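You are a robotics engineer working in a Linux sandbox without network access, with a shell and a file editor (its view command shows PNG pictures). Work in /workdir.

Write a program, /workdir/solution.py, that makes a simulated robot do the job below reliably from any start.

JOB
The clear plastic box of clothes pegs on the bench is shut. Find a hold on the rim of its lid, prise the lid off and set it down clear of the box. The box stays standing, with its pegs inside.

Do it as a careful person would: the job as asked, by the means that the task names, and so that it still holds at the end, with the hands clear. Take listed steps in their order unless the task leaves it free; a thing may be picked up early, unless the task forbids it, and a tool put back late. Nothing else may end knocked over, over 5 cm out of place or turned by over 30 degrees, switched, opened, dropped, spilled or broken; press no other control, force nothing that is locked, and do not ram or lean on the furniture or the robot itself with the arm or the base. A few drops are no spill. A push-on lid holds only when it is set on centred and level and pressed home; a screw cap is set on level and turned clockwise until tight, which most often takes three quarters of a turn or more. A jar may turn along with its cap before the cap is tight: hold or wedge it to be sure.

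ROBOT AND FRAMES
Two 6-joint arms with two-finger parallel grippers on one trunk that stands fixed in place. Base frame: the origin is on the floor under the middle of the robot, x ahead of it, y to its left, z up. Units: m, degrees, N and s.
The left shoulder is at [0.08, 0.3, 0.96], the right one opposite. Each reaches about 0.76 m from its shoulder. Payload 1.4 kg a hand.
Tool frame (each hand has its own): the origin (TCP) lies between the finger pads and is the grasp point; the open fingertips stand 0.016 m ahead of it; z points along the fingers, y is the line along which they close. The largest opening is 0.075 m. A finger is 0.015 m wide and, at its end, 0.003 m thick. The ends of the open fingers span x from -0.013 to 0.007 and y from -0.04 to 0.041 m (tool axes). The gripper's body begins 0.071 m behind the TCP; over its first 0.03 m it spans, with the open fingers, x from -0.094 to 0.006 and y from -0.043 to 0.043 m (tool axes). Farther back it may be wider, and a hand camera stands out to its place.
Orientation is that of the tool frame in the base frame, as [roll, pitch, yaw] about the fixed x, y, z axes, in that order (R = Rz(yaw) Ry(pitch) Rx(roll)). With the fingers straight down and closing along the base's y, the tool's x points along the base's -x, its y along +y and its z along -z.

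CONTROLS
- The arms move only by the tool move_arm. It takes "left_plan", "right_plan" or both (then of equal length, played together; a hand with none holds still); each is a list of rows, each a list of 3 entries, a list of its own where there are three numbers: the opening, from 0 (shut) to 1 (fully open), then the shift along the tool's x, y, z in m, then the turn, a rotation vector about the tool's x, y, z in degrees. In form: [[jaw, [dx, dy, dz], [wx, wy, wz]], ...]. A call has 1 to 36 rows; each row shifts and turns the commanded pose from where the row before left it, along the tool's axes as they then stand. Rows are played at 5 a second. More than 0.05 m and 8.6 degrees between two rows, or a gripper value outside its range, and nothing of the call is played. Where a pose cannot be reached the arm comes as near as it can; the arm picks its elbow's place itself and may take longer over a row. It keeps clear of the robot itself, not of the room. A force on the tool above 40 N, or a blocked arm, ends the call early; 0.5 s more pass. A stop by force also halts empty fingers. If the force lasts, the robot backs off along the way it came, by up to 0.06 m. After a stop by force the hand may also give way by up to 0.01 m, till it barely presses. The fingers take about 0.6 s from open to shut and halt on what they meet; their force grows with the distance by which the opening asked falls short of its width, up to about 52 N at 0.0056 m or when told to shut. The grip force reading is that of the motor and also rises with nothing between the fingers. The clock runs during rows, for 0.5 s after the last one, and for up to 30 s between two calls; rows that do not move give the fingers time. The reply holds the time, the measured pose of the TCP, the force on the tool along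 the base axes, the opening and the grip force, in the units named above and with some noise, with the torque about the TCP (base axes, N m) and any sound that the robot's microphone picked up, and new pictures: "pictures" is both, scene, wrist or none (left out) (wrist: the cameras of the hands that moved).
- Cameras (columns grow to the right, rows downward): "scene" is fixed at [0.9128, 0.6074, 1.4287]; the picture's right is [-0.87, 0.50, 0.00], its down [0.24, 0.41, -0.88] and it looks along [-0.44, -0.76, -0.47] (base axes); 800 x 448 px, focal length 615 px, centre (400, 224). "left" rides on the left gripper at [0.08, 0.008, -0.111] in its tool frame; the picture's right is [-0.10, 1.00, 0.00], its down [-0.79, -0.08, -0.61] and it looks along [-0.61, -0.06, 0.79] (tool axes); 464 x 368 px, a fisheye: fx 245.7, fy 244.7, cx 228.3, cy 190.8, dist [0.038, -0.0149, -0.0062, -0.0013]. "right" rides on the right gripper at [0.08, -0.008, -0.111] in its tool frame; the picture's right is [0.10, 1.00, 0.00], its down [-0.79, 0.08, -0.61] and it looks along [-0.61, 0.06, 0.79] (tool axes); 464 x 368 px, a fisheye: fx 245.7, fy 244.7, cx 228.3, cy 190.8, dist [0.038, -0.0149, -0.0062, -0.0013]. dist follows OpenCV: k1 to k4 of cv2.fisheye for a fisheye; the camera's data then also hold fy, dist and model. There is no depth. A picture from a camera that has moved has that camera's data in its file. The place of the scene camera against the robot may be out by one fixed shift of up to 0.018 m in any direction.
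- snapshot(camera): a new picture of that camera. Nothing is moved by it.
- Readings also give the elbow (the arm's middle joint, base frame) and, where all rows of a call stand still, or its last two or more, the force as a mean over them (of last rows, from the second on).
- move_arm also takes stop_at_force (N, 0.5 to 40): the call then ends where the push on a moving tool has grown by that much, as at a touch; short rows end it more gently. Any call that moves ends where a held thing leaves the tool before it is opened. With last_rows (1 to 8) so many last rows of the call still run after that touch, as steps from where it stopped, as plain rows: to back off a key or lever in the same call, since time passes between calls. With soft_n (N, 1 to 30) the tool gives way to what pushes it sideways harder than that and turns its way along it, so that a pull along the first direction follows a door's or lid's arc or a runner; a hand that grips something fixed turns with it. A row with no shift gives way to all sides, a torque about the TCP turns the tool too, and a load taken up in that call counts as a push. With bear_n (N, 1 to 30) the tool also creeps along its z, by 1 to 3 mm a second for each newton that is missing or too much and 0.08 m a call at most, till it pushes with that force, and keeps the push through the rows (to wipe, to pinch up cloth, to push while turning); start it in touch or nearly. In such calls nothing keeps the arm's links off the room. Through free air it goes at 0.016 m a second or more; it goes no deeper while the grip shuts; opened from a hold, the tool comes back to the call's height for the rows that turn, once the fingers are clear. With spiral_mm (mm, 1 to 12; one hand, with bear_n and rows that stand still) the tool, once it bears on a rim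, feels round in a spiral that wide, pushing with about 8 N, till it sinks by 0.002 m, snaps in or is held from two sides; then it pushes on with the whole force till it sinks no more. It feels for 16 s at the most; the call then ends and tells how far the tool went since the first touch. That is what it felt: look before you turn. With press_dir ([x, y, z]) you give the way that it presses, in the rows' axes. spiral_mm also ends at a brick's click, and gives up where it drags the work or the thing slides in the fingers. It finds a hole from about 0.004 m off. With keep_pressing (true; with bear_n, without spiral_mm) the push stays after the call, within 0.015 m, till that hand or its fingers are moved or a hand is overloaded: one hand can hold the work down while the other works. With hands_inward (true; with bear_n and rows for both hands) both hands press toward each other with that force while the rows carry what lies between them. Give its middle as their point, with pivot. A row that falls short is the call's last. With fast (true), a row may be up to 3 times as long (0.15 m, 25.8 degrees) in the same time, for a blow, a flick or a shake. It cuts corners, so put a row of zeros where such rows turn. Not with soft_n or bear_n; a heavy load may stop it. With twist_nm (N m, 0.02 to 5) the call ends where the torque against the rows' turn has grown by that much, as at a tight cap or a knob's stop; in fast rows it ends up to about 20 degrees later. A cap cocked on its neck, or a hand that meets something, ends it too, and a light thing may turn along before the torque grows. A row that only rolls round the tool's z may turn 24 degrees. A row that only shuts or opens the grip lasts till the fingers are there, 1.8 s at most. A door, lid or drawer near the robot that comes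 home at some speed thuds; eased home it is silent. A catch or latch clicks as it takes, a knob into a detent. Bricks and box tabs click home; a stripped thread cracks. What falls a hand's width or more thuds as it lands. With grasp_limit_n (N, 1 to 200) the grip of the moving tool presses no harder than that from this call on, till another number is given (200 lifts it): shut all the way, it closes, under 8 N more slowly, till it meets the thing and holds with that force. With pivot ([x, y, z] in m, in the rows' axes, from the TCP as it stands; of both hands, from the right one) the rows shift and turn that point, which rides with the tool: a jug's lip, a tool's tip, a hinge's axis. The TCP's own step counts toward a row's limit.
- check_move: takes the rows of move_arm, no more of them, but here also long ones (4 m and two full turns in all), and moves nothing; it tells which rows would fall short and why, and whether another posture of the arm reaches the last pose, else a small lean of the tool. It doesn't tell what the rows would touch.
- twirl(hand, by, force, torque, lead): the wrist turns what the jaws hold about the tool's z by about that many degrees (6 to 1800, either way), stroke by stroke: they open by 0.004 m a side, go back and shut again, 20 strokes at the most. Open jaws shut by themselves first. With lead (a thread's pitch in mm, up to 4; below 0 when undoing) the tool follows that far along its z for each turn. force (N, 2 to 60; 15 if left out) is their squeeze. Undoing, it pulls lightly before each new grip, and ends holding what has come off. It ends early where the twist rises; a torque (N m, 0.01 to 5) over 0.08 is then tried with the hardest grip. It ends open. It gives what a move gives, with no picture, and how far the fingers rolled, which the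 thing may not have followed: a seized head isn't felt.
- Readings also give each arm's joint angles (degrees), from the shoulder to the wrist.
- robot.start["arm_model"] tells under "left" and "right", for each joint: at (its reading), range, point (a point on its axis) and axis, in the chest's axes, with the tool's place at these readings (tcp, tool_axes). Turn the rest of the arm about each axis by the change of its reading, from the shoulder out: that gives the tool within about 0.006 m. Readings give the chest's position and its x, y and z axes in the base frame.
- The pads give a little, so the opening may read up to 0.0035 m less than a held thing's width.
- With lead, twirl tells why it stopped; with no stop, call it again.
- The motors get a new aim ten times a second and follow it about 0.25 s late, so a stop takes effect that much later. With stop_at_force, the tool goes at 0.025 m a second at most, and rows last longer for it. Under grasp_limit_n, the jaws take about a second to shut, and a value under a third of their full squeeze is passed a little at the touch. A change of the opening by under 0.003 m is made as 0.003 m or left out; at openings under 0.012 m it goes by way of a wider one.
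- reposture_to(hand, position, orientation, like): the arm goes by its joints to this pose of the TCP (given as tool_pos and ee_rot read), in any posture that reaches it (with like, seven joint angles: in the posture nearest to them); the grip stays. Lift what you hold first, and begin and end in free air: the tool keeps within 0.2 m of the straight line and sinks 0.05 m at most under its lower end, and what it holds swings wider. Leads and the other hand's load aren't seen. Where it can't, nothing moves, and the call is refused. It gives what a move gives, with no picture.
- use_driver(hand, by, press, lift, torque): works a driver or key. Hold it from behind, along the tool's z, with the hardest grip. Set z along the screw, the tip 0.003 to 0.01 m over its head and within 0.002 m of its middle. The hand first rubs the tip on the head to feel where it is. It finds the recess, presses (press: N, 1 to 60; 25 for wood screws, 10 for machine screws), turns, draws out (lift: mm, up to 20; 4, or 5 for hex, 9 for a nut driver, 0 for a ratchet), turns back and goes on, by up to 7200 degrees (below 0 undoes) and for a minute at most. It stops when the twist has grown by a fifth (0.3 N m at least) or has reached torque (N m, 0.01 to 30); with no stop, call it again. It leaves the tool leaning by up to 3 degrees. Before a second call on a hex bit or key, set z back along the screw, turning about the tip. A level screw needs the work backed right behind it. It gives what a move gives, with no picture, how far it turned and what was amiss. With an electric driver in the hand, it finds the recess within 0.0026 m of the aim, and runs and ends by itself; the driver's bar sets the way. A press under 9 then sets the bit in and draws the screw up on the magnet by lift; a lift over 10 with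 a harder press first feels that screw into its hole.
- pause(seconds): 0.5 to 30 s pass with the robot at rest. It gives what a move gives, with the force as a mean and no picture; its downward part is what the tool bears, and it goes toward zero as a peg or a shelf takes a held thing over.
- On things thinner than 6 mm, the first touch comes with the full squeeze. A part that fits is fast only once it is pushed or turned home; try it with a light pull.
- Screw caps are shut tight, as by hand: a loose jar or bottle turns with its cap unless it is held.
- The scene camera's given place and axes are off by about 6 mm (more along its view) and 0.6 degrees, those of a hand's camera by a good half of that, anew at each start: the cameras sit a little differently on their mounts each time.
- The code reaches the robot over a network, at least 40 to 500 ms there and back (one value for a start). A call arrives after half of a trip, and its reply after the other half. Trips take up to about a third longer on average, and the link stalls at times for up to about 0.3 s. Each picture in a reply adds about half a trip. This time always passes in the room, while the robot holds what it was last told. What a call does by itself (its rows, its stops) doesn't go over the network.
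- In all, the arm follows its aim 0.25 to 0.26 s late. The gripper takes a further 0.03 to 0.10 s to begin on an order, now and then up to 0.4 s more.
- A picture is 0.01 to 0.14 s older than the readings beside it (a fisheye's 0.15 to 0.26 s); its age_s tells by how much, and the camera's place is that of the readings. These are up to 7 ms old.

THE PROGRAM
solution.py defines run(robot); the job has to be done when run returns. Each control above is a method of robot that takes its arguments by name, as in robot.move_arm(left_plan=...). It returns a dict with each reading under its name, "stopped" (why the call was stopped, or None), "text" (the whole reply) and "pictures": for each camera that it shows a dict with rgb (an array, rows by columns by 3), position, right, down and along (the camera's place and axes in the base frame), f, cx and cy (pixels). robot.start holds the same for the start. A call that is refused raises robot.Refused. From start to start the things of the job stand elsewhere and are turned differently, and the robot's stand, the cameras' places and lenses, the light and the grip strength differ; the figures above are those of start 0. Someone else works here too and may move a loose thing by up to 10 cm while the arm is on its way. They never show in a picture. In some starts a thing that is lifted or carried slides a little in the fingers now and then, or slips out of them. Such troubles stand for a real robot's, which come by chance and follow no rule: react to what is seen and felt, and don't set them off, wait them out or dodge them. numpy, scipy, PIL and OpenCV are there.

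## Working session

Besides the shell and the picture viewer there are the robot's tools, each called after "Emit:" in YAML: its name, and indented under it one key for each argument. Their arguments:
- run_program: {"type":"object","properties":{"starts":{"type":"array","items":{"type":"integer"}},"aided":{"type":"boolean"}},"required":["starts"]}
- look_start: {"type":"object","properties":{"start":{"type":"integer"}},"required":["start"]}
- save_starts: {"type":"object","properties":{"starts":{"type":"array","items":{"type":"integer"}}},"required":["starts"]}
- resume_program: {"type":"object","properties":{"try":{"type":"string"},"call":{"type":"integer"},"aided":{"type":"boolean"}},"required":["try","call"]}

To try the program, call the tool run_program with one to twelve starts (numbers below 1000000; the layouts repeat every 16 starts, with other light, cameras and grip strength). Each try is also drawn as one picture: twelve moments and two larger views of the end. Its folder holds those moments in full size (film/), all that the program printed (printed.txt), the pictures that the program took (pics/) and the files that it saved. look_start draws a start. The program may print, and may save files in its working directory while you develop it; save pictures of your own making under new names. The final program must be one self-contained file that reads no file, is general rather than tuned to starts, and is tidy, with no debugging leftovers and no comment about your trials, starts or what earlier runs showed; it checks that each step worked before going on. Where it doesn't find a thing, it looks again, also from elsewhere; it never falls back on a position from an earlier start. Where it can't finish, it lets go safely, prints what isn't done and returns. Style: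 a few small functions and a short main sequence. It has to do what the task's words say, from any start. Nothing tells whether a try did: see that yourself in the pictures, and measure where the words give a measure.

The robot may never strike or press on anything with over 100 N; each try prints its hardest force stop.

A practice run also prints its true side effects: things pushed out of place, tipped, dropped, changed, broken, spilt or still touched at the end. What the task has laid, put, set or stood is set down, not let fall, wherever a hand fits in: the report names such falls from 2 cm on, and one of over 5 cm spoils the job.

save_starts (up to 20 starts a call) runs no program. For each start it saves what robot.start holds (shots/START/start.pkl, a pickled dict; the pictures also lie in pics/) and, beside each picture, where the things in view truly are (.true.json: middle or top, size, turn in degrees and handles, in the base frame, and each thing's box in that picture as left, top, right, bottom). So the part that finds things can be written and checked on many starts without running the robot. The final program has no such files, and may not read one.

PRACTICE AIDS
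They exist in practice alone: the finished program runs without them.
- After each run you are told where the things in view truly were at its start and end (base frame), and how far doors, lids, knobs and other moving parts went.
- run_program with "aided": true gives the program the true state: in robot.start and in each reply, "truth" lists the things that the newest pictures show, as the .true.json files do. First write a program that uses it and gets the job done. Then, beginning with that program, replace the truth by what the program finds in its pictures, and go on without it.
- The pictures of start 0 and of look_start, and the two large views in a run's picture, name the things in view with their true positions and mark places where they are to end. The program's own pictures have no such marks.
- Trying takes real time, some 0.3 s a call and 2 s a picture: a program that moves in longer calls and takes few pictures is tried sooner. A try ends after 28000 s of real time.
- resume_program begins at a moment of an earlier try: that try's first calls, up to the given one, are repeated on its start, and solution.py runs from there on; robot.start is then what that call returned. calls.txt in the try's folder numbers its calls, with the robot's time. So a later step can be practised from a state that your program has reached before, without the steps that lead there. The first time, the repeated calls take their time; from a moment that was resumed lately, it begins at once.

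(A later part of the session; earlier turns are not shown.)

```bash
cd /workdir && cat dev/main.py
```

```text
"""Prise the lid off the peg box and set it down on the bench, clear of the box.

One hand, the holder, pinches the lid's rim. The other, the prier, pushes on the opposite wall with its
lower fingertip and spreads its jaws, so that the upper finger lifts the rim while the wall is held down.
"""
from dataclasses import dataclass, replace

import cv2
import numpy as np
from scipy.ndimage import distance_transform_edt, map_coordinates
from scipy.spatial.distance import cdist
from scipy.spatial.transform import Rotation

HANDS = ("left", "right")
UP = np.array([0.0, 0.0, 1.0])
ATTEMPTS = 4

# The bench and the box, in metres.
BENCH_Z = 0.835
LID_SIZE = np.array([0.184, 0.236])
SKIRT_HEIGHT, LID_THICKNESS = 0.118, 0.013
SKIRT_Z = BENCH_Z + SKIRT_HEIGHT
OVERHANG = 0.007
WALL_LEAN = 0.1
LIFT = 0.085

# The robot.
OPEN = 0.075
HOOK_GAP = 0.059
PRYING_REACH = 0.68
JOINTS = [0, 1, 3, 4, 5, 6]
STIFFNESS = np.array([80.0, 80.0, 80.0, 10.0, 10.0, 10.0])
FINGER = [(0.016, -0.013, 0.003), (-0.02, -0.04, 0.012), (-0.05, -0.08, 0.024), (-0.071, -0.094, 0.024)]


class Failed(Exception):
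    """A step did not work."""


# ---------------------------------------------------------------- geometry

def unit(v):
    return np.asarray(v, float) / np.linalg.norm(v)


def level(v):
    return unit(v * [1, 1, 0])


def heading(degrees):
    return np.array([np.cos(np.radians(degrees)), np.sin(np.radians(degrees)), 0.0])


def bearing(v):
    return np.degrees(np.arctan2(v[1], v[0]))


def turned(rotvec):
    return Rotation.from_rotvec(rotvec).as_matrix()


def rotvec(R):
    return Rotation.from_matrix(R).as_rotvec()


def frame(direction, dip, x):
    """Tool orientation with the fingers along a level direction, dipped by degrees, and the camera towards x."""
    z = unit(direction) * np.cos(np.radians(dip)) - UP * np.sin(np.radians(dip))
    x = unit(x - z * (x @ z))
    return np.column_stack([x, np.cross(z, x), z])


def dipped(R, degrees):
    return turned(unit(np.cross(UP, R[:, 2])) * np.radians(degrees)) @ R


# ---------------------------------------------------------------- the robot

class Arm:
    """One arm: its kinematics, its last readings, their error, and the pose it was last told."""

    def __init__(self, name, start):
        model = start["arm_model"][name]
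        chest, origin = np.array(start["chest axes"]).T, np.array(start["chest position"])
        self.name = name
        self.side = 1 if name == "left" else -1
        self.zero = np.radians(model["at"])[JOINTS]
        self.limits = np.radians(model["range"])[JOINTS].T
        self.points = np.array(model["point"])[JOINTS] @ chest.T + origin
        self.axes = np.array([unit(chest @ a) for a in np.array(model["axis"])[JOINTS]])
        self.tool = chest @ model["tcp"] + origin, turned(rotvec(chest @ np.array(model["tool_axes"]).T))
        self.offset, self.tilt = np.zeros(3), np.eye(3)
        self.read(start)
        self.aim = self.p, self.R, OPEN

    def read(self, reply):
        self.p = np.array(reply[self.name + "_tool_pos"])
        self.R = Rotation.from_euler("xyz", reply[self.name + "_ee_rot"], degrees=True).as_matrix()
        self.q = np.radians(reply[self.name + "_joint angles"])[JOINTS]
        self.gap = reply[self.name + "_finger_gap"]

    def rebase(self):
        """Count further moves from where the unloaded tool has come to rest."""
        self.aim = self.p, self.R, self.aim[2]

    def holds_rim(self):
        return abs(self.gap - LID_THICKNESS) < 0.004

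    def corrected(self, p, R):
        """What the readings say when the tool truly is at p, R."""
        return p + self.offset, self.tilt @ R

    def forward(self, q):
        """Tool position and orientation, and a point on and the direction of each joint's axis."""
        R, t, points, axes = np.eye(3), np.zeros(3), [], []
        for point, axis, turn in zip(self.points, self.axes, turned(self.axes * (q - self.zero)[:, None])):
            points.append(R @ point + t)
            axes.append(R @ axis)
            t, R = t + R @ (point - turn @ point), R @ turn
        return R @ self.tool[0] + t, R @ self.tool[1], np.array(points), np.array(axes)

    def inverse(self, p, R):
        """Joint angles for a tool pose, and by how much they miss it."""
        q = self.q
        for _ in range(40):
            at, facing, points, axes = self.forward(q)
            miss = np.r_[p - at, 0.2 * rotvec(R @ facing.T)]
            if np.linalg.norm(miss) < 1e-4:
                break
            J = np.vstack([np.cross(axes, at - points).T, 0.2 * axes.T])
            step = np.linalg.solve(J.T @ J + 1e-4 * np.eye(6), J.T @ miss)
            q = np.clip(q + step * min(1.0, 0.4 / np.abs(step).max()), *self.limits)
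        return q, np.linalg.norm(miss)

    def reaches(self, p, R):
        """Whether the tool can take a pose with the wrist well away from its singular postures."""
        q, miss = self.inverse(p, R)
        return miss < 0.001 and np.sin(q[4]) > 0.35

    def pushing(self, p, R, force, at):
        """The pose to command so that the soft arm rests at p, R while it pushes with force at a point."""
        q = self.inverse(p, R)[0]
        points, axes = self.forward(q)[2:]
        return self.forward(np.clip(q + np.cross(axes, at - points) @ force / STIFFNESS, *self.limits))[:2]


class Rig:
    """Both arms, moved through absolute poses, and the cameras."""

    def __init__(self, robot):
        self.robot = robot
        self.arms = [Arm(name, robot.start) for name in HANDS]
        self.popped = False

    def move(self, goals, step=0.04, rows=1, hold=0, may_stop=False):
        """Move the arms {arm: (position, orientation, gap)} in straight lines."""
        for arm, (p, R, _) in goals.items():
            shift, turn = np.linalg.norm(p - arm.aim[0]), np.linalg.norm(rotvec(arm.aim[1].T @ R))
            rows = max(rows, int(np.ceil(max(shift / step, np.degrees(turn) / 8))))
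        rows = min(rows, 36 - hold)
        plans = {}
        for arm, (p, R, gap) in goals.items():
            p0, R0, _ = arm.aim
            jaw, turn = min(gap / OPEN, 1.0), rotvec(R0.T @ R) / rows
            plan = [[jaw, ((R0 @ turned(turn * i)).T @ (p - p0) / rows).tolist(), np.degrees(turn).tolist()]
                    for i in range(rows)]
            plans[arm.name + "_plan"] = plan + [[jaw, [0, 0, 0], [0, 0, 0]]] * hold
        reply = self.robot.move_arm(**plans)
        self.popped |= "pop" in reply["text"]
        for arm in self.arms:
            arm.read(reply)
        for arm, goal in goals.items():
            arm.aim = (arm.p, arm.R, goal[2]) if reply["stopped"] else goal
        if reply["stopped"] and not may_stop:
            raise Failed(f"a move was stopped ({reply['stopped']})")

    def view(self, arm=None):
        """A new picture from an arm's camera, or from the scene camera."""
        name = arm.name if arm else "scene"
        return View(self.robot.snapshot(camera=name)["pictures"][name], arm)


# ---------------------------------------------------------------- seeing

def block(lower, upper):
    """Points on the edges of a round-cornered block, each with the normals of the two faces that meet there.

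    lower and upper give its two ends as (width, length, corner radius, height).
    """
    angles = np.radians(np.add.outer([0, 90, 180, 270], [0, 30, 60, 90])).ravel()
    corners = np.repeat([[1, 1], [-1, 1], [-1, -1], [1, -1]], 4, axis=0)
    low, high = (np.c_[corners * (np.array([w, l]) / 2 - r) + r * np.c_[np.cos(angles), np.sin(angles)], [z] * 16]
                 for w, l, r, z in (lower, upper))
    walls = [unit(np.cross(low[i] - low[i - 1], high[i] - low[i])) for i in range(16)]
    samples = []
    for i in range(16):
        for a, b, other in ((low[i - 1], low[i], -UP), (high[i - 1], high[i], UP), (low[i - 1], high[i - 1], walls[i - 1])):
            count = int(np.ceil(np.linalg.norm(b - a) / 0.012))
            samples += [(a + (b - a) * (k + 0.5) / count, walls[i], other) for k in range(count)]
    return np.array(samples)


def lid_at(height):
    return block((*LID_SIZE, 0.022, height), (*LID_SIZE - 0.005, 0.02, height + LID_THICKNESS))


OPEN_BOX = block((0.147, 0.199, 0.014, 0.0), (0.171, 0.222, 0.021, 0.124))
SHUT_BOX = np.concatenate([OPEN_BOX[OPEN_BOX[:, 0, 2] < SKIRT_HEIGHT], lid_at(SKIRT_HEIGHT)])
LOOSE_LID = lid_at(0.0)


def footprint(guess):
    """Places (x, y) that fill the outline of the lid where a guess has it."""
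    grid = np.stack(np.meshgrid(*(np.linspace(-1, 1, 15),) * 2), -1).reshape(-1, 2) * LID_SIZE / 2
    return guess[:2] + grid @ turned(UP * guess[2])[:2, :2].T


def clearance(one, other):
    return cdist(footprint(one), footprint(other)).min()


class View:
    """A picture in which the clear plastic is found by its outline: it tints what lies behind it violet.

    A guess is (x, y, yaw) of a model on the bench, then the camera's errors: tilts about x and y, and height.
    """

    def __init__(self, picture, arm):
        self.picture, self.arm = picture, arm
        self.position = np.array(picture["position"])
        self.axes = np.array([picture["right"], picture["down"], picture["along"]])
        self.doubt = np.array([0.05, 0.05, 0.012] if arm else [0.01, 0.01, 0.012])
        self.colour = np.log(cv2.GaussianBlur(picture["rgb"].astype(np.float32), (0, 0), 1.0) + 12)
        if arm:
            self.colour[self.own_hand()] = np.nan
        self.tint = self.colour[..., 2] - self.colour[..., 1]
        self.cues = np.stack([self.tint, -0.5 * self.colour[..., 1]], axis=-1)

    def pixels(self, rays):
        """Rows and columns at which directions in the camera's axes are seen."""
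        x, y, z = rays.T
        picture = self.picture
        scale = 1 / np.maximum(z, 1e-3)
        if self.arm:
            r = np.hypot(x, y) + 1e-9
            angle = np.minimum(np.arctan2(r, z), 1.4)
            scale = angle * np.polyval([*picture["dist"][::-1], 1], angle ** 2) / r
        return picture["cy"] + picture.get("fy", picture["f"]) * y * scale, picture["cx"] + picture["f"] * x * scale

    def sample(self, image, rays, layers):
        return map_coordinates(image, (*self.pixels(rays), layers), order=1, cval=np.nan)

    def own_hand(self):
        arm, mask = self.arm, np.zeros(self.colour.shape[:2], np.uint8)
        finger = np.array([[x, arm.gap / 2 + y, z] for z, back, thick in FINGER for x in (back, 0.007) for y in (0, thick)])
        palm = np.array([[x, y, z] for x in (-0.094, 0.006) for y in (-0.045, 0.045) for z in (-0.071, -0.13)])
        for part in (finger, finger * [1, -1, 1], palm):
            rows, columns = self.pixels((part @ arm.R.T + arm.p - self.position) @ self.axes.T)
            cv2.fillConvexPoly(mask, cv2.convexHull(np.c_[columns, rows].astype(np.int32)), 1)
        return cv2.dilate(mask, np.ones((7, 7), np.uint8)) > 0

    def place(self, guesses):
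        """Where each guess puts the model in the frame of the camera's given place: its foot and its axes."""
        tilt = turned(np.c_[guesses[:, 3:5], np.zeros(len(guesses))])
        foot = np.c_[guesses[:, :2], BENCH_Z + guesses[:, 5]]
        return self.position + np.einsum("nij,nj->ni", tilt, foot - self.position), tilt @ turned(guesses[:, 2:3] * UP)

    def contrast(self, model, guesses, probe, unseen, cues):
        """How well (up to 1) the tint falls off across each guess's outline; hidden parts count as unseen."""
        foot, R = self.place(guesses)
        points, one, other = model.transpose(1, 0, 2)
        eye = np.einsum("nij,ni->nj", R, self.position - foot)
        facing = [eye @ normal.T > np.sum(points * normal, axis=1) for normal in (one, other)]
        guess, edge = np.nonzero(facing[0] != facing[1])
        outward = (one + other) / np.linalg.norm(one + other, axis=1, keepdims=True)
        to_camera = (self.axes @ R)[guess]
        ray = np.einsum("nij,nj->ni", to_camera, points[edge] - eye[guess])
        step = np.einsum("nij,nj->ni", to_camera, outward[edge]) * probe
        skirt = (np.isclose(points[:, 2], SKIRT_HEIGHT) & (other[:, 2] == -1))[edge]
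        fall = self.sample(cues, ray - step, skirt) - self.sample(cues, ray + step, skirt)
        fall = np.nan_to_num(np.tanh(fall / 0.07), nan=unseen)
        return np.bincount(guess, fall, len(guesses)) / np.maximum(np.bincount(guess, minlength=len(guesses)), 1)

    def refine(self, model, guess, seed):
        """Improve a guess by a random search that narrows as it goes; gives it with its score."""
        random = np.random.default_rng(seed)
        spread = np.diag(np.r_[0.012, 0.012, 0.12, self.doubt * 0.7] ** 2)
        pixel = np.linalg.norm(self.position - [*guess[:2], BENCH_Z]) / self.picture["f"]
        for narrowed in np.linspace(0, 1, 24):
            tries = random.multivariate_normal(guess, spread, 250)
            score = self.contrast(model, tries, 0.012 * (1.5 * pixel / 0.012) ** narrowed, 0.7 * narrowed ** 0.5, self.cues)
            best = tries[np.argsort(0.003 * np.sum((tries[:, 3:] / self.doubt) ** 2, axis=1) - score)[:30]]
            spread = 0.4 * spread + 0.6 * (best - guess).T @ (best - guess) / len(best)
            guess = best.mean(axis=0)
        return guess, self.contrast(model, guess[None], 2.5 * pixel, 0.4, self.cues)[0]

    def fit(self, model, guess):
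        return max((self.refine(model, guess, seed) for seed in range(3)), key=lambda f: f[1])

    def search(self, model, middle=(0.63, 0.03), reach=(0.16, 0.38)):
        """The best guess for a model within reach of a place on the bench, with its score."""
        xs, ys = (np.arange(m - r, m + r + 0.001, 0.02) for m, r in zip(middle, reach))
        grid = np.stack(np.meshgrid(xs, ys, np.radians(np.arange(0, 180, 15)), 0, 0, 0), -1).reshape(-1, 6)
        score = self.contrast(model, grid, 0.014, 0.0, self.cues)
        found = []
        for seed in range(6):
            guess = grid[np.argmax(score)]
            found.append(self.refine(model, guess, seed))
            alike = np.abs(np.sin(grid[:, 2] - guess[2])) < 0.6
            score[alike & (np.linalg.norm(grid[:, :2] - guess[:2], axis=1) < 0.05)] = -1
        return self.fit(model, max(found, key=lambda f: f[1])[0])

    def likeness(self, other, guess):
        """How alike (up to 1) another view is at the pixels where this one shows the box's floor with the pegs."""
        foot, R = self.place(guess[None])
        floor = 0.75 * footprint(np.zeros(3)) @ R[0, :, :2].T + foot
        tints = np.array([view.sample(view.cues, (floor - self.position) @ self.axes.T, [0] * len(floor)) for view in (self, other)])
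        return np.corrcoef(tints[:, np.isfinite(tints).all(axis=0)])[0, 1]

    def room(self, places, guess):
        """How far each place (x, y) is from anything but bare bench, with the camera's errors as in the guess."""
        cell, corner = 0.005, places.min(axis=0) - 0.03
        shape = ((places.max(axis=0) + 0.03 - corner) / cell).astype(int)
        points = np.c_[corner + np.indices(shape).reshape(2, -1).T * cell, np.full(shape.prod(), BENCH_Z + guess[5])]
< truncated lines 325-331 >
...pe(shape), cell)[cells]


# ---------------------------------------------------------------- poses

def best_azimuth(centre):
    """The line across the box along which the two arms push best against each other."""
    return 90 + 1.1 * bearing(centre)


@dataclass
class Grip:
    """How the hands take the box. across points from the prier's wall to the holder's, along away from the robot."""

    holder: Arm
    prier: Arm
    centre: np.ndarray
    azimuth: float
    crosswise: int

    @property
    def across(self):
        return self.holder.side * heading(self.azimuth)

    @property
    def along(self):
        return heading(self.azimuth - 90)

    @property
    def skew(self):
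        return (self.azimuth - best_azimuth(self.centre)) * self.holder.side

    @property
    def width(self):
        return LID_SIZE[self.crosswise]

    def guess(self):
        return np.array([*self.centre[:2], np.radians(self.azimuth + 90 * self.crosswise), 0, 0, 0])

    def at(self, guess):
        return replace(self, centre=np.array([*guess[:2], 0.0]), azimuth=np.degrees(guess[2]) - 90 * self.crosswise)


def choose_grip(rig, box):
    """The grip within the holder's reach for which the box has to be turned least."""
    grips = [Grip(holder, prier, np.array([*box[:2], 0.0]), np.degrees(box[2]) % 180 - 90 * quarters, quarters % 2)
             for holder, prier in (rig.arms, rig.arms[::-1]) for quarters in range(-2, 3)]
    return min((grip for grip in grips if -20 < grip.skew < 75),
               key=lambda grip: abs(grip.skew - 3) + 3000 * grip.holder.inverse(*pinch_pose(grip))[1])


def prying_place(grip):
    """The box slid and turned no more than the prier needs."""
    shoulder = grip.prier.points[0]
    x = np.clip(0.63, grip.centre[0] - 0.04, grip.centre[0])
    room = np.sqrt(max(PRYING_REACH ** 2 - (x - shoulder[0]) ** 2, 0.06))
    slid = replace(grip, centre=np.array([x, np.clip(grip.centre[1], shoulder[1] - room, shoulder[1] + room), 0.0]))
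    return replace(slid, azimuth=grip.azimuth + (np.clip(slid.skew, 0, 7) - slid.skew) * grip.holder.side)


def free_spots(grip, view, guess):
    """Places for the lid on the holder's side, clear of the box, the barest first."""
    side = grip.holder.side
    spots = [replace(grip, centre=np.array([x, grip.centre[1] + side * y, 0.0]), azimuth=90 + side * turn)
             for x in np.arange(0.54, 0.73, 0.015) for y in (0.28, 0.31, 0.34, 0.37) for turn in range(0, 91, 15)]
    spots = [spot for spot in spots if clearance(spot.guess(), grip.guess()) > 0.075]
    places = np.array([footprint(spot.guess()) for spot in spots])
    crowding = np.exp(-view.room(places.reshape(-1, 2), guess) / 0.015).reshape(len(spots), -1)
    # Near the bench's front edge the lid may stand out a little; behind, it would rest on other things.
    crowding *= np.where(places[..., 0] < places[..., 0].mean(axis=1, keepdims=True), 0.2, 1.0)
    effort = [0.03 * abs(spot.centre[1] - grip.centre[1]) + 0.00003 * abs(spot.azimuth - grip.azimuth) for spot in spots]
    return [spots[i] for i in np.argsort(crowding.mean(axis=1) + 0.1 * crowding.max(axis=1) + effort)]


def look_pose(arm, again=False):
    if again:
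        return np.array([0.37, 0.2 * arm.side, 1.17]), frame(heading(-12 * arm.side), 62, -UP), OPEN
    return np.array([0.39, 0.33 * arm.side, 1.12]), frame(heading(-30 * arm.side), 58, -UP), OPEN


def pinch_pose(grip):
    """The holder's pose with its fingers above and below the rim, their slanting edges along the wall."""
    R = frame(-grip.across + grip.along * np.tan(np.radians(33)), 3, grip.along)
    tip = grip.centre + grip.across * (grip.width / 2 - OVERHANG) + UP * (SKIRT_Z + LID_THICKNESS / 2)
    return tip - R @ [-0.009, 0, 0.016], R


def laying_poses(grip, spot):
    """The holder's poses with the lifted lid over a spot, its far edge on the bench, for letting go, and clear of it."""
    arm = grip.holder
    turn = turned(UP * np.radians(spot.azimuth - grip.azimuth))
    p, R = spot.centre + arm.offset + turn @ (arm.aim[0] - arm.offset - grip.centre), turn @ arm.aim[1]
    low = np.array([p[0], p[1], BENCH_Z + 0.042 + arm.offset[2]])
    clear = low - level(R[:, 2]) * 0.05
    return (p, R), (low, dipped(R, 13)), (low + UP * 0.003, dipped(R, 20)), (clear + UP * 0.003, dipped(R, 20))


def pry_pose(grip, gap):
    """The prier's pose with both fingertips at the wall, the upper one right under the rim."""
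    slant = np.radians(np.clip(26 + 1.2 * grip.skew, 25, 50))
    R = frame(grip.across + grip.along * np.tan(slant), 0, grip.across + UP * WALL_LEAN)
    tip = grip.centre - grip.across * (grip.width / 2 - OVERHANG) - grip.along * 0.02 + UP * (SKIRT_Z - 0.004)
    return tip - R @ fingertip(R, gap, 1), R


def fingertip(R, gap, upper):
    """The corner of the prier's upper (1) or lower (-1) fingertip that meets the wall, in the tool's frame."""
    return np.array([0.005, upper * np.sign(R[2, 1]) * gap / 2, 0.016])


def upper_tip(arm):
    return arm.p + arm.R @ fingertip(arm.R, arm.gap, 1)


def hover_pose(p, R, outward):
    """A pose short of a working pose, from which the hand's camera sees the box."""
    return p - R[:, 2] * 0.04 + outward * 0.04 + UP * 0.045, dipped(R, 11), OPEN


# ---------------------------------------------------------------- steps

def looks(rig):
    """Views of the bench from all three cameras; then the same with the hands elsewhere."""
    for again in (False, True):
        for arm in rig.arms:
            arm.rebase()
        rig.move({arm: look_pose(arm, again) for arm in rig.arms}, hold=1, may_stop=True)
        yield [rig.view(arm) for arm in (None, *rig.arms)]


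def find_box(rig):
    """Look until two cameras agree on the box; gives it, and each camera's view with its own guess."""
    for views in looks(rig):
        found = [view.search(SHUT_BOX) for view in views]
        log_look(views, found)
        for box, score in sorted(found, key=lambda f: -f[1]):
            agree = [np.linalg.norm(g[:2] - box[:2]) < 0.05 and abs(np.sin(g[2] - box[2])) < 0.2 for g, _ in found]
            if score > 0.6 and sum(agree) > 1:
                return box, {view.arm: (view, guess if same else box * [1, 1, 1, 0, 0, 0])
                             for view, (guess, _), same in zip(views, found, agree)}
    raise Failed("the shut box is not to be seen")


def sight(rig, arm, grip, least):
    """Measure the box from close by, and with it the error of the arm's readings."""
    view = rig.view(arm)
    guess, score = view.fit(SHUT_BOX, grip.guess())
    log_sight(view, guess, score)
    if score < least or np.linalg.norm(guess[:2] - grip.centre[:2]) > 0.05:
        raise Failed("the box is not where it was")
    arm.tilt = turned([*guess[3:5], 0])
    lever = arm.p + arm.R[:, 2] * 0.05 - view.position
    arm.offset = arm.tilt @ lever - lever + UP * guess[5]
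    arm.rebase()
    return grip.at(guess)


def check_hold(arm):
    if not arm.holds_rim():
        raise Failed("no hold on the rim")


def pinch_rim(rig, grip):
    """Take the lid's rim between the holder's fingers; gives the grip as measured from close by."""
    arm = grip.holder
    rig.move({arm: hover_pose(*pinch_pose(grip), grip.across)}, hold=2)
    grip = sight(rig, arm, grip, 0.64)
    p, R = arm.corrected(*pinch_pose(grip))
    p = p - UP * 0.005
    rig.move({arm: (p + grip.across * 0.025, R, 0.045)}, step=0.02, hold=1)
    trace(rig, grip, "short", p + grip.across * 0.025)
    arm.rebase()
    rig.move({arm: (p - grip.across * 0.02, R, 0.045)}, step=0.01)
    rig.move({arm: (p - grip.across * 0.025, R, 0.0)}, rows=5)
    trace(rig, grip, "pinched", p)
    check_hold(arm)
    rig.move({arm: (p + UP * 0.003, R, 0.0)}, step=0.008)
    return grip


def slide_box(rig, grip, to, down=0.0):
    """Slide and turn the box on the bench by its lid, bearing down on it a little."""
    arm = grip.holder
    p, R, _ = arm.aim
    middle, angle = grip.centre + arm.offset, to.azimuth - grip.azimuth
    for part in np.linspace(0, 1, int(abs(angle) / 20) + 2)[1:]:
        turn = turned(UP * np.radians(angle * part))
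        rig.move({arm: (middle + turn @ (p - middle) + (to.centre - grip.centre) * part - UP * down, turn @ R, 0.0)}, step=0.008)
    trace(rig, grip, f"slid {angle:.0f} {np.round((to.centre - grip.centre)[:2] * 1000)} w{grip.width} {arm.name}")
    check_hold(arm)


def squeeze(rig, grip, rest, push, lift, gap, low):
    """The prier pushes on the wall, as if at low under its upper fingertip, and lifts; the holder bears against it."""
    holder, prier = grip.holder, grip.prier
    (hp, hR), (tip, R) = rest[holder], rest[prier]
    if push:
        if not holder.holds_rim():
            return
        tip = tip + grip.across * np.clip((upper_tip(prier) - tip) @ grip.across, -0.03, 0.03)
    force = grip.across * push + UP * lift
    goals = {prier: (*prier.pushing(tip - R @ fingertip(R, gap, 1), R, prier.tilt @ force, tip - UP * low), gap),
             holder: (*holder.pushing(hp, hR, holder.tilt @ -force, hp + hR @ [-0.025, 0, 0]), 0.0)}
    rig.move(goals, step=0.012, rows=3, hold=1, may_stop=True)
    trace(rig, grip, f"N{push:.0f} U{lift:.0f} g{gap * 1000:.0f}")


def hook_rim(rig, grip, gap):
    """Set the prier's fingertips on the wall and slide them up to the rim; gives where both hands rest."""
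    holder, prier = grip.holder, grip.prier
    p, R = prier.corrected(*pry_pose(grip, gap))
    below = UP * 0.011
    rig.move({prier: (p - below - grip.across * 0.025, R, gap)}, step=0.02, hold=1)
    trace(rig, grip, "short", p - below - grip.across * 0.025, prier)
    prier.rebase()
    rig.move({prier: (p - below, R, gap)}, step=0.012)
    tip = p + R @ fingertip(R, gap, 1)
    rest = {holder: holder.aim[:2], prier: (tip - below, R)}
    squeeze(rig, grip, rest, 7, 0, gap, gap / 2)
    rest[prier] = tip + UP * 0.006, R
    for lift in (5, 7, 9):
        squeeze(rig, grip, rest, 5, lift, gap, gap / 2)
        if upper_tip(prier)[2] > tip[2] + 0.002:
            break
    return rest


def prise(rig, grip):
    """Spread the prier's jaws under the rim, harder and harder, until the lid is heard to pop."""
    prier = grip.prier
    rig.move({prier: hover_pose(*pry_pose(grip, HOOK_GAP), -grip.across)}, hold=2)
    for _ in range(2):
        grip = sight(rig, prier, grip, 0.52)
        rest = hook_rim(rig, grip, HOOK_GAP)
        for push, gap in ((13, 0.0645), (19, 0.068), (26, 0.0715), (33, OPEN)):
            squeeze(rig, grip, rest, push, push * OPEN / grip.width + 3, gap, gap + 0.015)
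            if rig.popped or np.linalg.norm(upper_tip(prier) - rest[prier][0]) > 0.025:
                break
        squeeze(rig, grip, rest, 0, 0, gap, 0)
        rig.move({prier: hover_pose(*prier.corrected(*pry_pose(grip, OPEN)), -grip.across)}, step=0.02, hold=1)
        check_hold(grip.holder)
        if rig.popped:
            break


def back_off(rig, arm):
    """Open a hand and take it back and up, out of the way."""
    arm.rebase()
    p, R, _ = arm.aim
    if p[2] < SKIRT_Z + 0.035:
        back = p - level(R[:, 2]) * 0.06 + UP * 0.025
        for to in (p, back, np.array([back[0], back[1], SKIRT_Z + 0.08])):
            rig.move({arm: (to, R, max(arm.gap, 0.045))}, step=0.015, rows=3, may_stop=True)
    rig.move({arm: look_pose(arm)}, may_stop=True)


def loosen_lid(rig, grip):
    """Bring the box round to the prier, prise the lid loose, and put the box back as it stood."""
    place = prying_place(grip)
    slide_box(rig, grip, place)
    try:
        prise(rig, place)
    finally:
        back_off(rig, grip.prier)
        if grip.holder.holds_rim():
            slide_box(rig, place, grip, down=0.008)


def lift_lid(rig, grip):
    """Lift the lid and see that the box stays behind; gives the grip as the lid now lies in the fingers."""
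    arm = grip.holder
    p, R, _ = arm.aim
    before = rig.view(arm)
    guess, score = before.fit(SHUT_BOX, grip.guess())
    log_sight(before, guess, score, "before")
    rig.move({arm: (p + UP * LIFT, R, 0.0)}, step=0.012)
    trace(rig, grip, "lifted", p + UP * LIFT)
    check_hold(arm)
    rig.popped = before.likeness(rig.view(arm), guess) < 0.7
    if not rig.popped:
        raise Failed("the lid is still fast on the box")
    return grip.at(guess)


def set_down(rig, grip, spots):
    """Lay the lid on the first of the spots that is within reach."""
    arm = grip.holder
    plans = (laying_poses(grip, spot) for spot in spots)
    plan = next((plan for plan in plans if all(arm.reaches(*pose) for pose in plan)), None)
    if not plan:
        raise Failed("no room for the lid within reach")
    over, low, tipped, clear = plan
    rig.move({arm: (*over, 0.0)}, step=0.025)
    check_hold(arm)
    rig.move({arm: (*low, 0.0)}, step=0.015, hold=1, may_stop=True)
    trace(rig, grip, "low", low[0])
    check_hold(arm)
    rig.move({arm: (*tipped, OPEN)}, rows=5, may_stop=True)
    rig.move({arm: (*clear, OPEN)}, step=0.008, may_stop=True)


def carry_lid_off(rig, grip, bench):
    """Take the lid from the box to a free spot; if that fails, put it back on the box."""
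    arm = grip.holder
    arm.rebase()
    p, R, _ = arm.aim
    try:
        grip = lift_lid(rig, grip)
        set_down(rig, grip, free_spots(grip, *bench))
    except Failed:
        if arm.holds_rim():
            for height in (LIFT, 0):
                rig.move({arm: (p + UP * height, R, 0.0)}, step=0.012, may_stop=True)
        raise


def lid_is_laid(rig):
    """Whether the open box is seen standing on the bench, and the lid lying there clear of it."""
    for views in looks(rig):
        log_end(views)
        box, box_score = max((view.search(OPEN_BOX) for view in views), key=lambda f: f[1])
        for view in views[1:]:
            lid, lid_score = view.search(LOOSE_LID, (0.63, box[1] + 0.31 * view.arm.side), (0.12, 0.14))
            say("lid", view.arm.name, round(box_score, 2), round(lid_score, 2), np.round(lid[:2] * 1000), round(clearance(lid, box), 3))
            if box_score > 0.6 and lid_score > 0.7 and clearance(lid, box) > 0.02:
                return True
    return False


def run(robot):
    rig = Rig(robot)
    for _ in range(ATTEMPTS):
        try:
            box, views = find_box(rig)
            grip = pinch_rim(rig, choose_grip(rig, box))
            if not rig.popped:
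                loosen_lid(rig, grip)
            carry_lid_off(rig, grip, views[grip.holder])
            break
        except (Failed, robot.Refused) as why:
            print(f"Letting go: {why}.")
            say("FAILED", why)
            for arm in rig.arms:
                back_off(rig, arm)
            if rig.popped and lid_is_laid(rig):
                break
    if lid_is_laid(rig):
        print("Done: the lid lies on the bench, clear of the box.")
    else:
        print("Not done:", "the lid is not seen lying clear of the box." if rig.popped else "the lid is still on the box.")
    dump()
```

```bash
cd /workdir && sed -n 318,335p dev/main.py; echo ------; cat dev/aid.py; echo ------; cat dev/x3.py; echo -----; cat dev/vt.py; echo -----; cat dev/mock.py; cat dev/build.sh; cat dev/sum.sh
```

```text
        return np.corrcoef(tints[:, np.isfinite(tints).all(axis=0)])[0, 1]

    def room(self, places, guess):
        """How far each place (x, y) is from anything but bare bench, with the camera's errors as in the guess."""
        cell, corner = 0.005, places.min(axis=0) - 0.03
        shape = ((places.max(axis=0) + 0.03 - corner) / cell).astype(int)
        points = np.c_[corner + np.indices(shape).reshape(2, -1).T * cell, np.full(shape.prod(), BENCH_Z + guess[5])]
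        rays = (points - self.position) @ (self.axes @ turned([*guess[3:5], 0])).T
        colour = np.column_stack([self.sample(self.colour, rays, np.full(len(rays), layer)) for layer in range(3)])
        cells = tuple(((places - corner) / cell).round().astype(int).T)
        colour -= np.nanmedian(colour.reshape(*shape, 3)[cells], axis=0)
        light = colour.mean(axis=1)
        bare = (np.abs(light) < 0.3) & (np.linalg.norm(colour - light[:, None], axis=1) < 0.08)
        return distance_transform_edt(bare.reshape(shape), cell)[cells]


# ---------------------------------------------------------------- poses

------
import pickle, copy
SHOTS = []; TRUTH = {}
def say(*a):
    with open('say.txt', 'a') as f: print(*a, file=f)
def things(reply):
    tr = reply.get('truth'); tr = tr['things'] if isinstance(tr, dict) else tr or []
    return {('lid' if 'lid' in t['name'] else 'box'): t for t in tr if t['name'].startswith('storage')}
def brief(t): return ' '.join(f"{k} {[round(1000*x) for x in v['centre']]} {v['yaw']:.0f} t{v['tilt']}" for k, v in sorted(t.items()))
_view = Rig.view
def _view2(self, arm=None):
    snap = self.robot.snapshot; got = []
    name = arm.name if arm else 'scene'
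    reply = snap(camera=name)
    v = View(reply['pictures'][name], arm); v.truth = things(reply); v.tool = arm and (arm.p, arm.R, arm.gap); v.name = name
    return v
Rig.view = _view2
def keep(tag, v): SHOTS.append(dict(tag=tag, name=v.name, pic=v.picture, truth=v.truth, tool=v.tool))
def err(v, g, s):
    t = v.truth.get('box')
    e = f"{np.round((g[:2]-t['centre'][:2])*1000)} {(np.degrees(g[2])-t['yaw']+90)%180-90:.1f}" if t else f"at {np.round(g[:2]*1000)} {np.degrees(g[2]):.0f}"
    return f"{v.name} s{s:.2f} e{e} tilt{np.degrees(g[3:5]).round(1)} dz{g[5]*1000:.0f}"
def log_look(views, found):
    for v in views: keep('look', v)
    say('look', brief(views[0].truth), ' | '.join(err(v, *f) for v, f in zip(views, found)))
def log_sight(v, g, s, tag='sight'): keep(tag, v); say(tag, err(v, g, s))
def log_end(views):
    for v in views: keep('end', v)
def trace(rig, grip, tag, want=None, arm=None):
    if tag[0] == 'N':
        r = rig.last; a = grip.prier; R = a.tilt.T @ a.R; tip = a.p - a.offset + R @ fingertip(R, a.gap, 1); F = np.array(r[a.name + '_ft_force']); G = np.array(r[grip.holder.name + '_ft_force'])
        s = f"n{(tip-grip.centre)@grip.across*1000:.0f} t{(tip-grip.centre)@grip.along*1000:.0f} z{tip[2]*1000:.0f} lean {-np.degrees(np.arcsin(R[:,1]@grip.across))*np.sign(R[2,1]):.1f} gap {a.gap*1000:.1f}/{r[a.name+'_grasp_force']:.0f} F {-F@grip.across:.0f},{-F@grip.along:.0f},{-F[2]:.0f} B {G@grip.across:.0f},{G[2]:.0f} {'POP' if rig.popped else ''}"
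    else:
        a = arm or grip.holder
        s = f"gap {grip.holder.gap*1000:.1f} " + ('' if want is None else f"off {np.round((a.p-want)*1000)} ")
        if tag != 'short' and 'truth' in rig.last: s += brief(things(rig.robot.snapshot(camera='scene')))
    say(tag, s, (rig.last['stopped'] or '')[:90], *[l for l in rig.last['text'].split('\n') if 'short' in l or 'heard' in l])
def dump(): pickle.dump(SHOTS, open('shots.pkl', 'wb'))
_like = View.likeness
def _like2(self, other, g):
    r = _like(self, other, g); keep('lifted', other); say('likeness', round(r, 2)); return r
View.likeness = _like2
------
# dev only: let the lid fall part way through the carry
_set_down = set_down
def set_down(rig, grip, spots):
    if getattr(rig, 'dropped', 0): return _set_down(rig, grip, spots)
    rig.dropped = 1; arm = grip.holder
    plan = next(plan for plan in (laying_poses(grip, s) for s in spots) if all(arm.reaches(*pose) for pose in plan))
    p0, R0, _ = arm.aim; part = PARTS[int(round(rig.robot.start['truth_n'])) if 0 else int(abs(arm.zero.sum() + rig.arms[0].tool[0].sum()) * 1e4) % len(PARTS)]
    R = R0 @ turned(rotvec(R0.T @ plan[0][1]) * part); p = p0 + (plan[0][0] - p0) * part
    rig.move({arm: (p, R, 0.0)}, step=0.025)
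    rig.move({arm: (p - level(R[:, 2]) * 0.02, R, 0.05)}, rows=1, hold=2, may_stop=True)
    say('dropped at', part)
    raise Failed('dropped')
PARTS = [0.1, 0.2, 0.3, 0.38, 0.46, 0.55]
def lid_is_laid(rig):
    if not getattr(rig, 'seen', 0):
        rig.seen = 1
        for views in looks(rig):
            for v in views: keep('fallen', v)
            say('fallen', brief({k: t for v in views for k, t in v.truth.items()}))
    return True
-----
import sys,pickle,time,glob,types; sys.path.insert(0,'/workdir/dev')
from main import *
def mk(sh):
    arm=sh['tool'] and types.SimpleNamespace(p=sh['tool'][0],R=sh['tool'][1],gap=sh['tool'][2],name=sh['name'])
    return View(sh['pic'],arm)
def shots(folders,tag):
    for f in folders:
        try: L=pickle.load(open(f+'/shots.pkl','rb'))
        except FileNotFoundError: continue
        for sh in L:
            if sh['tag']==tag and 'pic' in sh: yield f.split('/')[-1],sh
def true_guess(sh,k='box'):
    t=sh['truth'][k]; return np.array([*t['centre'][:2],np.radians(t['yaw']),0,0,0])
def draw(view, model, g, im, col=(0,255,0)):
    p,R=view.place(g[None]); p,R=p[0],R[0]
    pts,one,other=model.transpose(1,0,2); eye=R.T@(view.position-p)
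    sil=(np.sum((eye-pts)*one,1)>0)!=(np.sum((eye-pts)*other,1)>0)
    v,u=view.pixels((pts[sil]@R.T+p-view.position)@view.axes.T)
    s=im.shape[1]/view.tint.shape[1]
    for a,b in zip(u,v):
        if abs(a)<5000 and abs(b)<5000: cv2.circle(im,(int(((a+.5)*s-.5)*16),int(((b+.5)*s-.5)*16)),20,col,-1,cv2.LINE_AA,4)
def image(v,w=600):
    im=np.clip(v.picture['rgb'][...,::-1]*1.3,0,255).astype('uint8')
    im=cv2.resize(im,(w,im.shape[0]*w//im.shape[1]),interpolation=cv2.INTER_CUBIC); return im
def save(ims,cols=3):
    H=max(i.shape[0] for i in ims); ims=[np.pad(i,((0,H-i.shape[0]),(0,0),(0,0))) for i in ims]; ims+=[ims[0]*0]*(-len(ims)%cols)
    cv2.imwrite('/tmp/m.png',np.vstack([np.hstack(ims[i:i+cols]) for i in range(0,len(ims),cols)]))
def tiperr(v,g,g0):
    p,R=v.place(g[None]); p0,R0=v.place(g0[None])
    tip=v.arm.p+v.arm.R[:,2]*0.06+(g0[0]-v.arm.p[0],g0[1]-v.arm.p[1],0)/np.linalg.norm(g0[:2]-v.arm.p[:2])*0.03-UP*0.04
    return np.r_[1000*(R0[0]@(R[0].T@(tip-p[0]))+p0[0]-tip), np.degrees(rotvec(R0[0]@R[0].T))]
if __name__=='__main__':
    ims=[]
    for f,sh in shots(sys.argv[1:],'sight'):
        v=mk(sh); g0=true_guess(sh)
        res=sorted([v.refine(SHUT_BOX,g0,s) for s in range(5)],key=lambda r:-r[1])
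        E=np.array([tiperr(v,g,g0) for g,s in res])
        print(f,sh['name'][0],'s',np.round([res[0][1],res[-1][1]],2),'true-read',E[0].round(1),'sd',E.std(0).round(1))
        im=image(v); draw(v,SHUT_BOX,res[0][0],im); ims.append(im)
    save(ims[:6],3 if len(ims)!=4 else 2)
-----
"""kinematic mock: checks reach and clearances of all commanded free poses"""
import pickle, sys, importlib.util, numpy as np, inspect
from scipy.spatial.transform import Rotation as Rot
spec = importlib.util.spec_from_file_location('sol', '/workdir/solution.py'); S = importlib.util.module_from_spec(spec); sys.modules['sol'] = S; spec.loader.exec_module(S)
ST = pickle.load(open('/workdir/shots/15/start.pkl', 'rb'))
def handpts(gap):
    P = []
    for s in (-1, 1):
        for z, x, th in ((0.016, -0.013, .003), (-0.019, -0.04, .01), (-0.039, -0.06, .018), (-0.059, -0.094, .024)):
            for xx in (x, 0.007): P += [[xx, s * gap / 2, z], [xx, s * (gap / 2 + th), z]]
        for z in (-0.071, -0.1):
            for xx in (-0.094, 0.006): P.append([xx, s * 0.043, z])
        for z in (-0.13, -0.17, -0.22):
            for xx in (-0.085, -0.005): P.append([xx, s * 0.04, z])
        for z in (-0.105, -0.135):
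            for xx in (0.06, 0.1): P.append([xx, s * 0.025, z])
    return np.array(P)
class Mock:
    Refused = KeyError
    def __init__(s, box):
        s.start = ST; s.box = np.array(box, float); s.arms = {h: S.Arm(h, ST) for h in S.HANDS}; s.cmd = {h: [a.p, a.R] for h, a in s.arms.items()}; s.gap = dict(left=.075, right=.075); s.issues = []; s.n = 0
    def reply(s):
        r = dict(stopped=None, text='pop' if any(f.function == 'hook_rim' for f in inspect.stack(0)) else '')
        for h, a in s.arms.items():
            q = np.zeros(7); q[S.JOINTS] = np.degrees(a.q)
            r.update({h + '_tool_pos': s.cmd[h][0], h + '_ee_rot': Rot.from_matrix(s.cmd[h][1]).as_euler('xyz', degrees=True), h + '_joint angles': q, h + '_finger_gap': s.gap[h] or 0.013})
        return r
    def move_arm(s, **kw):
        s.n += 1; fr = inspect.stack(0)[2]; fn = f'{fr.function}:{fr.lineno}'
        for h, a in s.arms.items():
            worst = 0; clear = 1; low = 1; wq = None
            def clearance():
                P = s.cmd[h][0] + handpts(s.gap[h]) @ s.cmd[h][1].T
                L = (P - [*s.box[:2], 0.9]) @ S.turned(S.UP * np.radians(s.box[2])); D = np.abs(L) - [0.092 - .022, 0.118 - .022, 0.066]
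                dxy = np.linalg.norm(np.maximum(D[:, :2], 0), axis=1) - 0.022
                return np.maximum(dxy, D[:, 2]).min(), (P[:, 2] - 0.835 + 1.0 * (P[:, 0] < 0.44)).min()
            c0 = clearance()[0]
            for jaw, d, w in kw.get(h + '_plan', []):
                assert np.linalg.norm(d) <= 0.05 and np.linalg.norm(w) <= 8.6 and 0 <= jaw <= 1
                p, R = s.cmd[h]; s.cmd[h] = [p + R @ d, R @ S.turned(np.radians(w))]; s.gap[h] = jaw * 0.075
                a.q, e = a.inverse(*s.cmd[h])
                if e > worst: worst, wq = e, a.q
                c, l = clearance(); clear = min(clear, c); low = min(low, l)
            if worst > 0.002: s.issues.append(f'{fn}:{h[0]} ik {worst*1000:.0f} q{np.degrees(wq).round().astype(int).tolist()}')
            if clear < 0.045 and clear < min(c0, clearance()[0]) - 0.004 and s.gap[h]: s.issues.append(f'{fn}:{h[0]} box {clear*1000:.0f}')
            if low < -0.004: s.issues.append(f'{fn}:{h[0]} bench {low*1000:.0f}')
        return s.reply()
class FakeView:
    def __init__(s, edge): s.edge = edge
    def room(s, P, g): return np.clip(np.minimum(np.minimum(P[:, 0] - s.edge, s.edge + .27 - P[:, 0]), P[:, 1] + .53), 0, 1)
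    def fit(s, m, g): return g, 1
    def likeness(s, *a): return 0
def test(box):
    m = Mock(box); S.keep = S.trace = S.log_end = S.log_sight = lambda *a: None; S.dump = lambda: None; fv = FakeView(np.clip(box[0] - .12, .47, .54)); S.Rig.view = lambda *a: fv
    S.say = lambda *a: m.issues.append(' '.join(map(str, a)))
    def find_box(rig, *a):
        rig.move({arm: S.look_pose(arm) for arm in rig.arms}); return np.array([*m.box[:2], np.radians(m.box[2])]), {a: (fv, None) for a in rig.arms}
    S.find_box = find_box; S.sight = lambda rig, arm, grip, *a: grip
    tb, sd = S.slide_box, S.set_down
    def slide_box(rig, grip, to, **k): tb(rig, grip, to, **k); m.box[2] += to.azimuth - grip.azimuth; m.box[:2] = to.centre[:2]; m.info = getattr(m, 'info', f'{grip.holder.name[0]} w{grip.width} turn {to.azimuth - grip.azimuth:.0f} {np.round((to.centre - grip.centre)[:2] * 1000)}')
    def set_down(*a): sd(*a)
    S.lid_is_laid = lambda rig: (find_box(rig), True)[1]
    S.slide_box, S.set_down = slide_box, set_down; S.squeeze = lambda *a, **k: True
    S.print = lambda *a: None
    S.run(m); S.slide_box, S.set_down = tb, sd
    return getattr(m, 'info', ''), m.issues
if __name__ == '__main__':
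    import json, glob
    if len(sys.argv) > 1:
        for x in (.55, .68):
            for y in (-.2, 0, .2):
                for off in (1, 25, 44):
                    print(x, y, off, test([x, y, 90 + 1.1 * np.degrees(np.arctan2(y, x)) + off + 90 * int(sys.argv[1])]))
    else:
      for n in range(16):
        b = [x for x in json.load(open(glob.glob(f'/workdir/shots/{n}/pics/*scene*.true.json')[0]))['things'] if x['name'] == 'storage box'][0]
        print(n, b['centre'][:2], b['yaw'], test([*b['centre'][:2], b['yaw']]))
#!/bin/bash
# dev build: core + aid, keeping the last reply for traces
cd /workdir/dev; cat "$@" | sed 's/^        self.popped |= /        self.last = reply\n&/' > /workdir/solution.py
#!/bin/bash
# one line per try of a run number
cd /workdir; for d in $(ls -d runs/$1_*); do f=$d/say.txt; echo "${d#runs/} looks:$(grep -c '^look' $f) $(grep '^sight' $f | awk '{printf "%s ",$3}')pry:$(grep -c '^N13' $f) $(grep -m1 POP $f | cut -d' ' -f1) $(grep -m1 '^slid' $f | cut -d' ' -f2-6) like:$(grep '^likeness' $f | cut -d' ' -f2 | xargs) $(grep '^low' $f | cut -d' ' -f2-3) $(grep '^lid' $f | tail -1) $(grep FAILED $f | xargs)" | sed 's/  */ /g'; done
```

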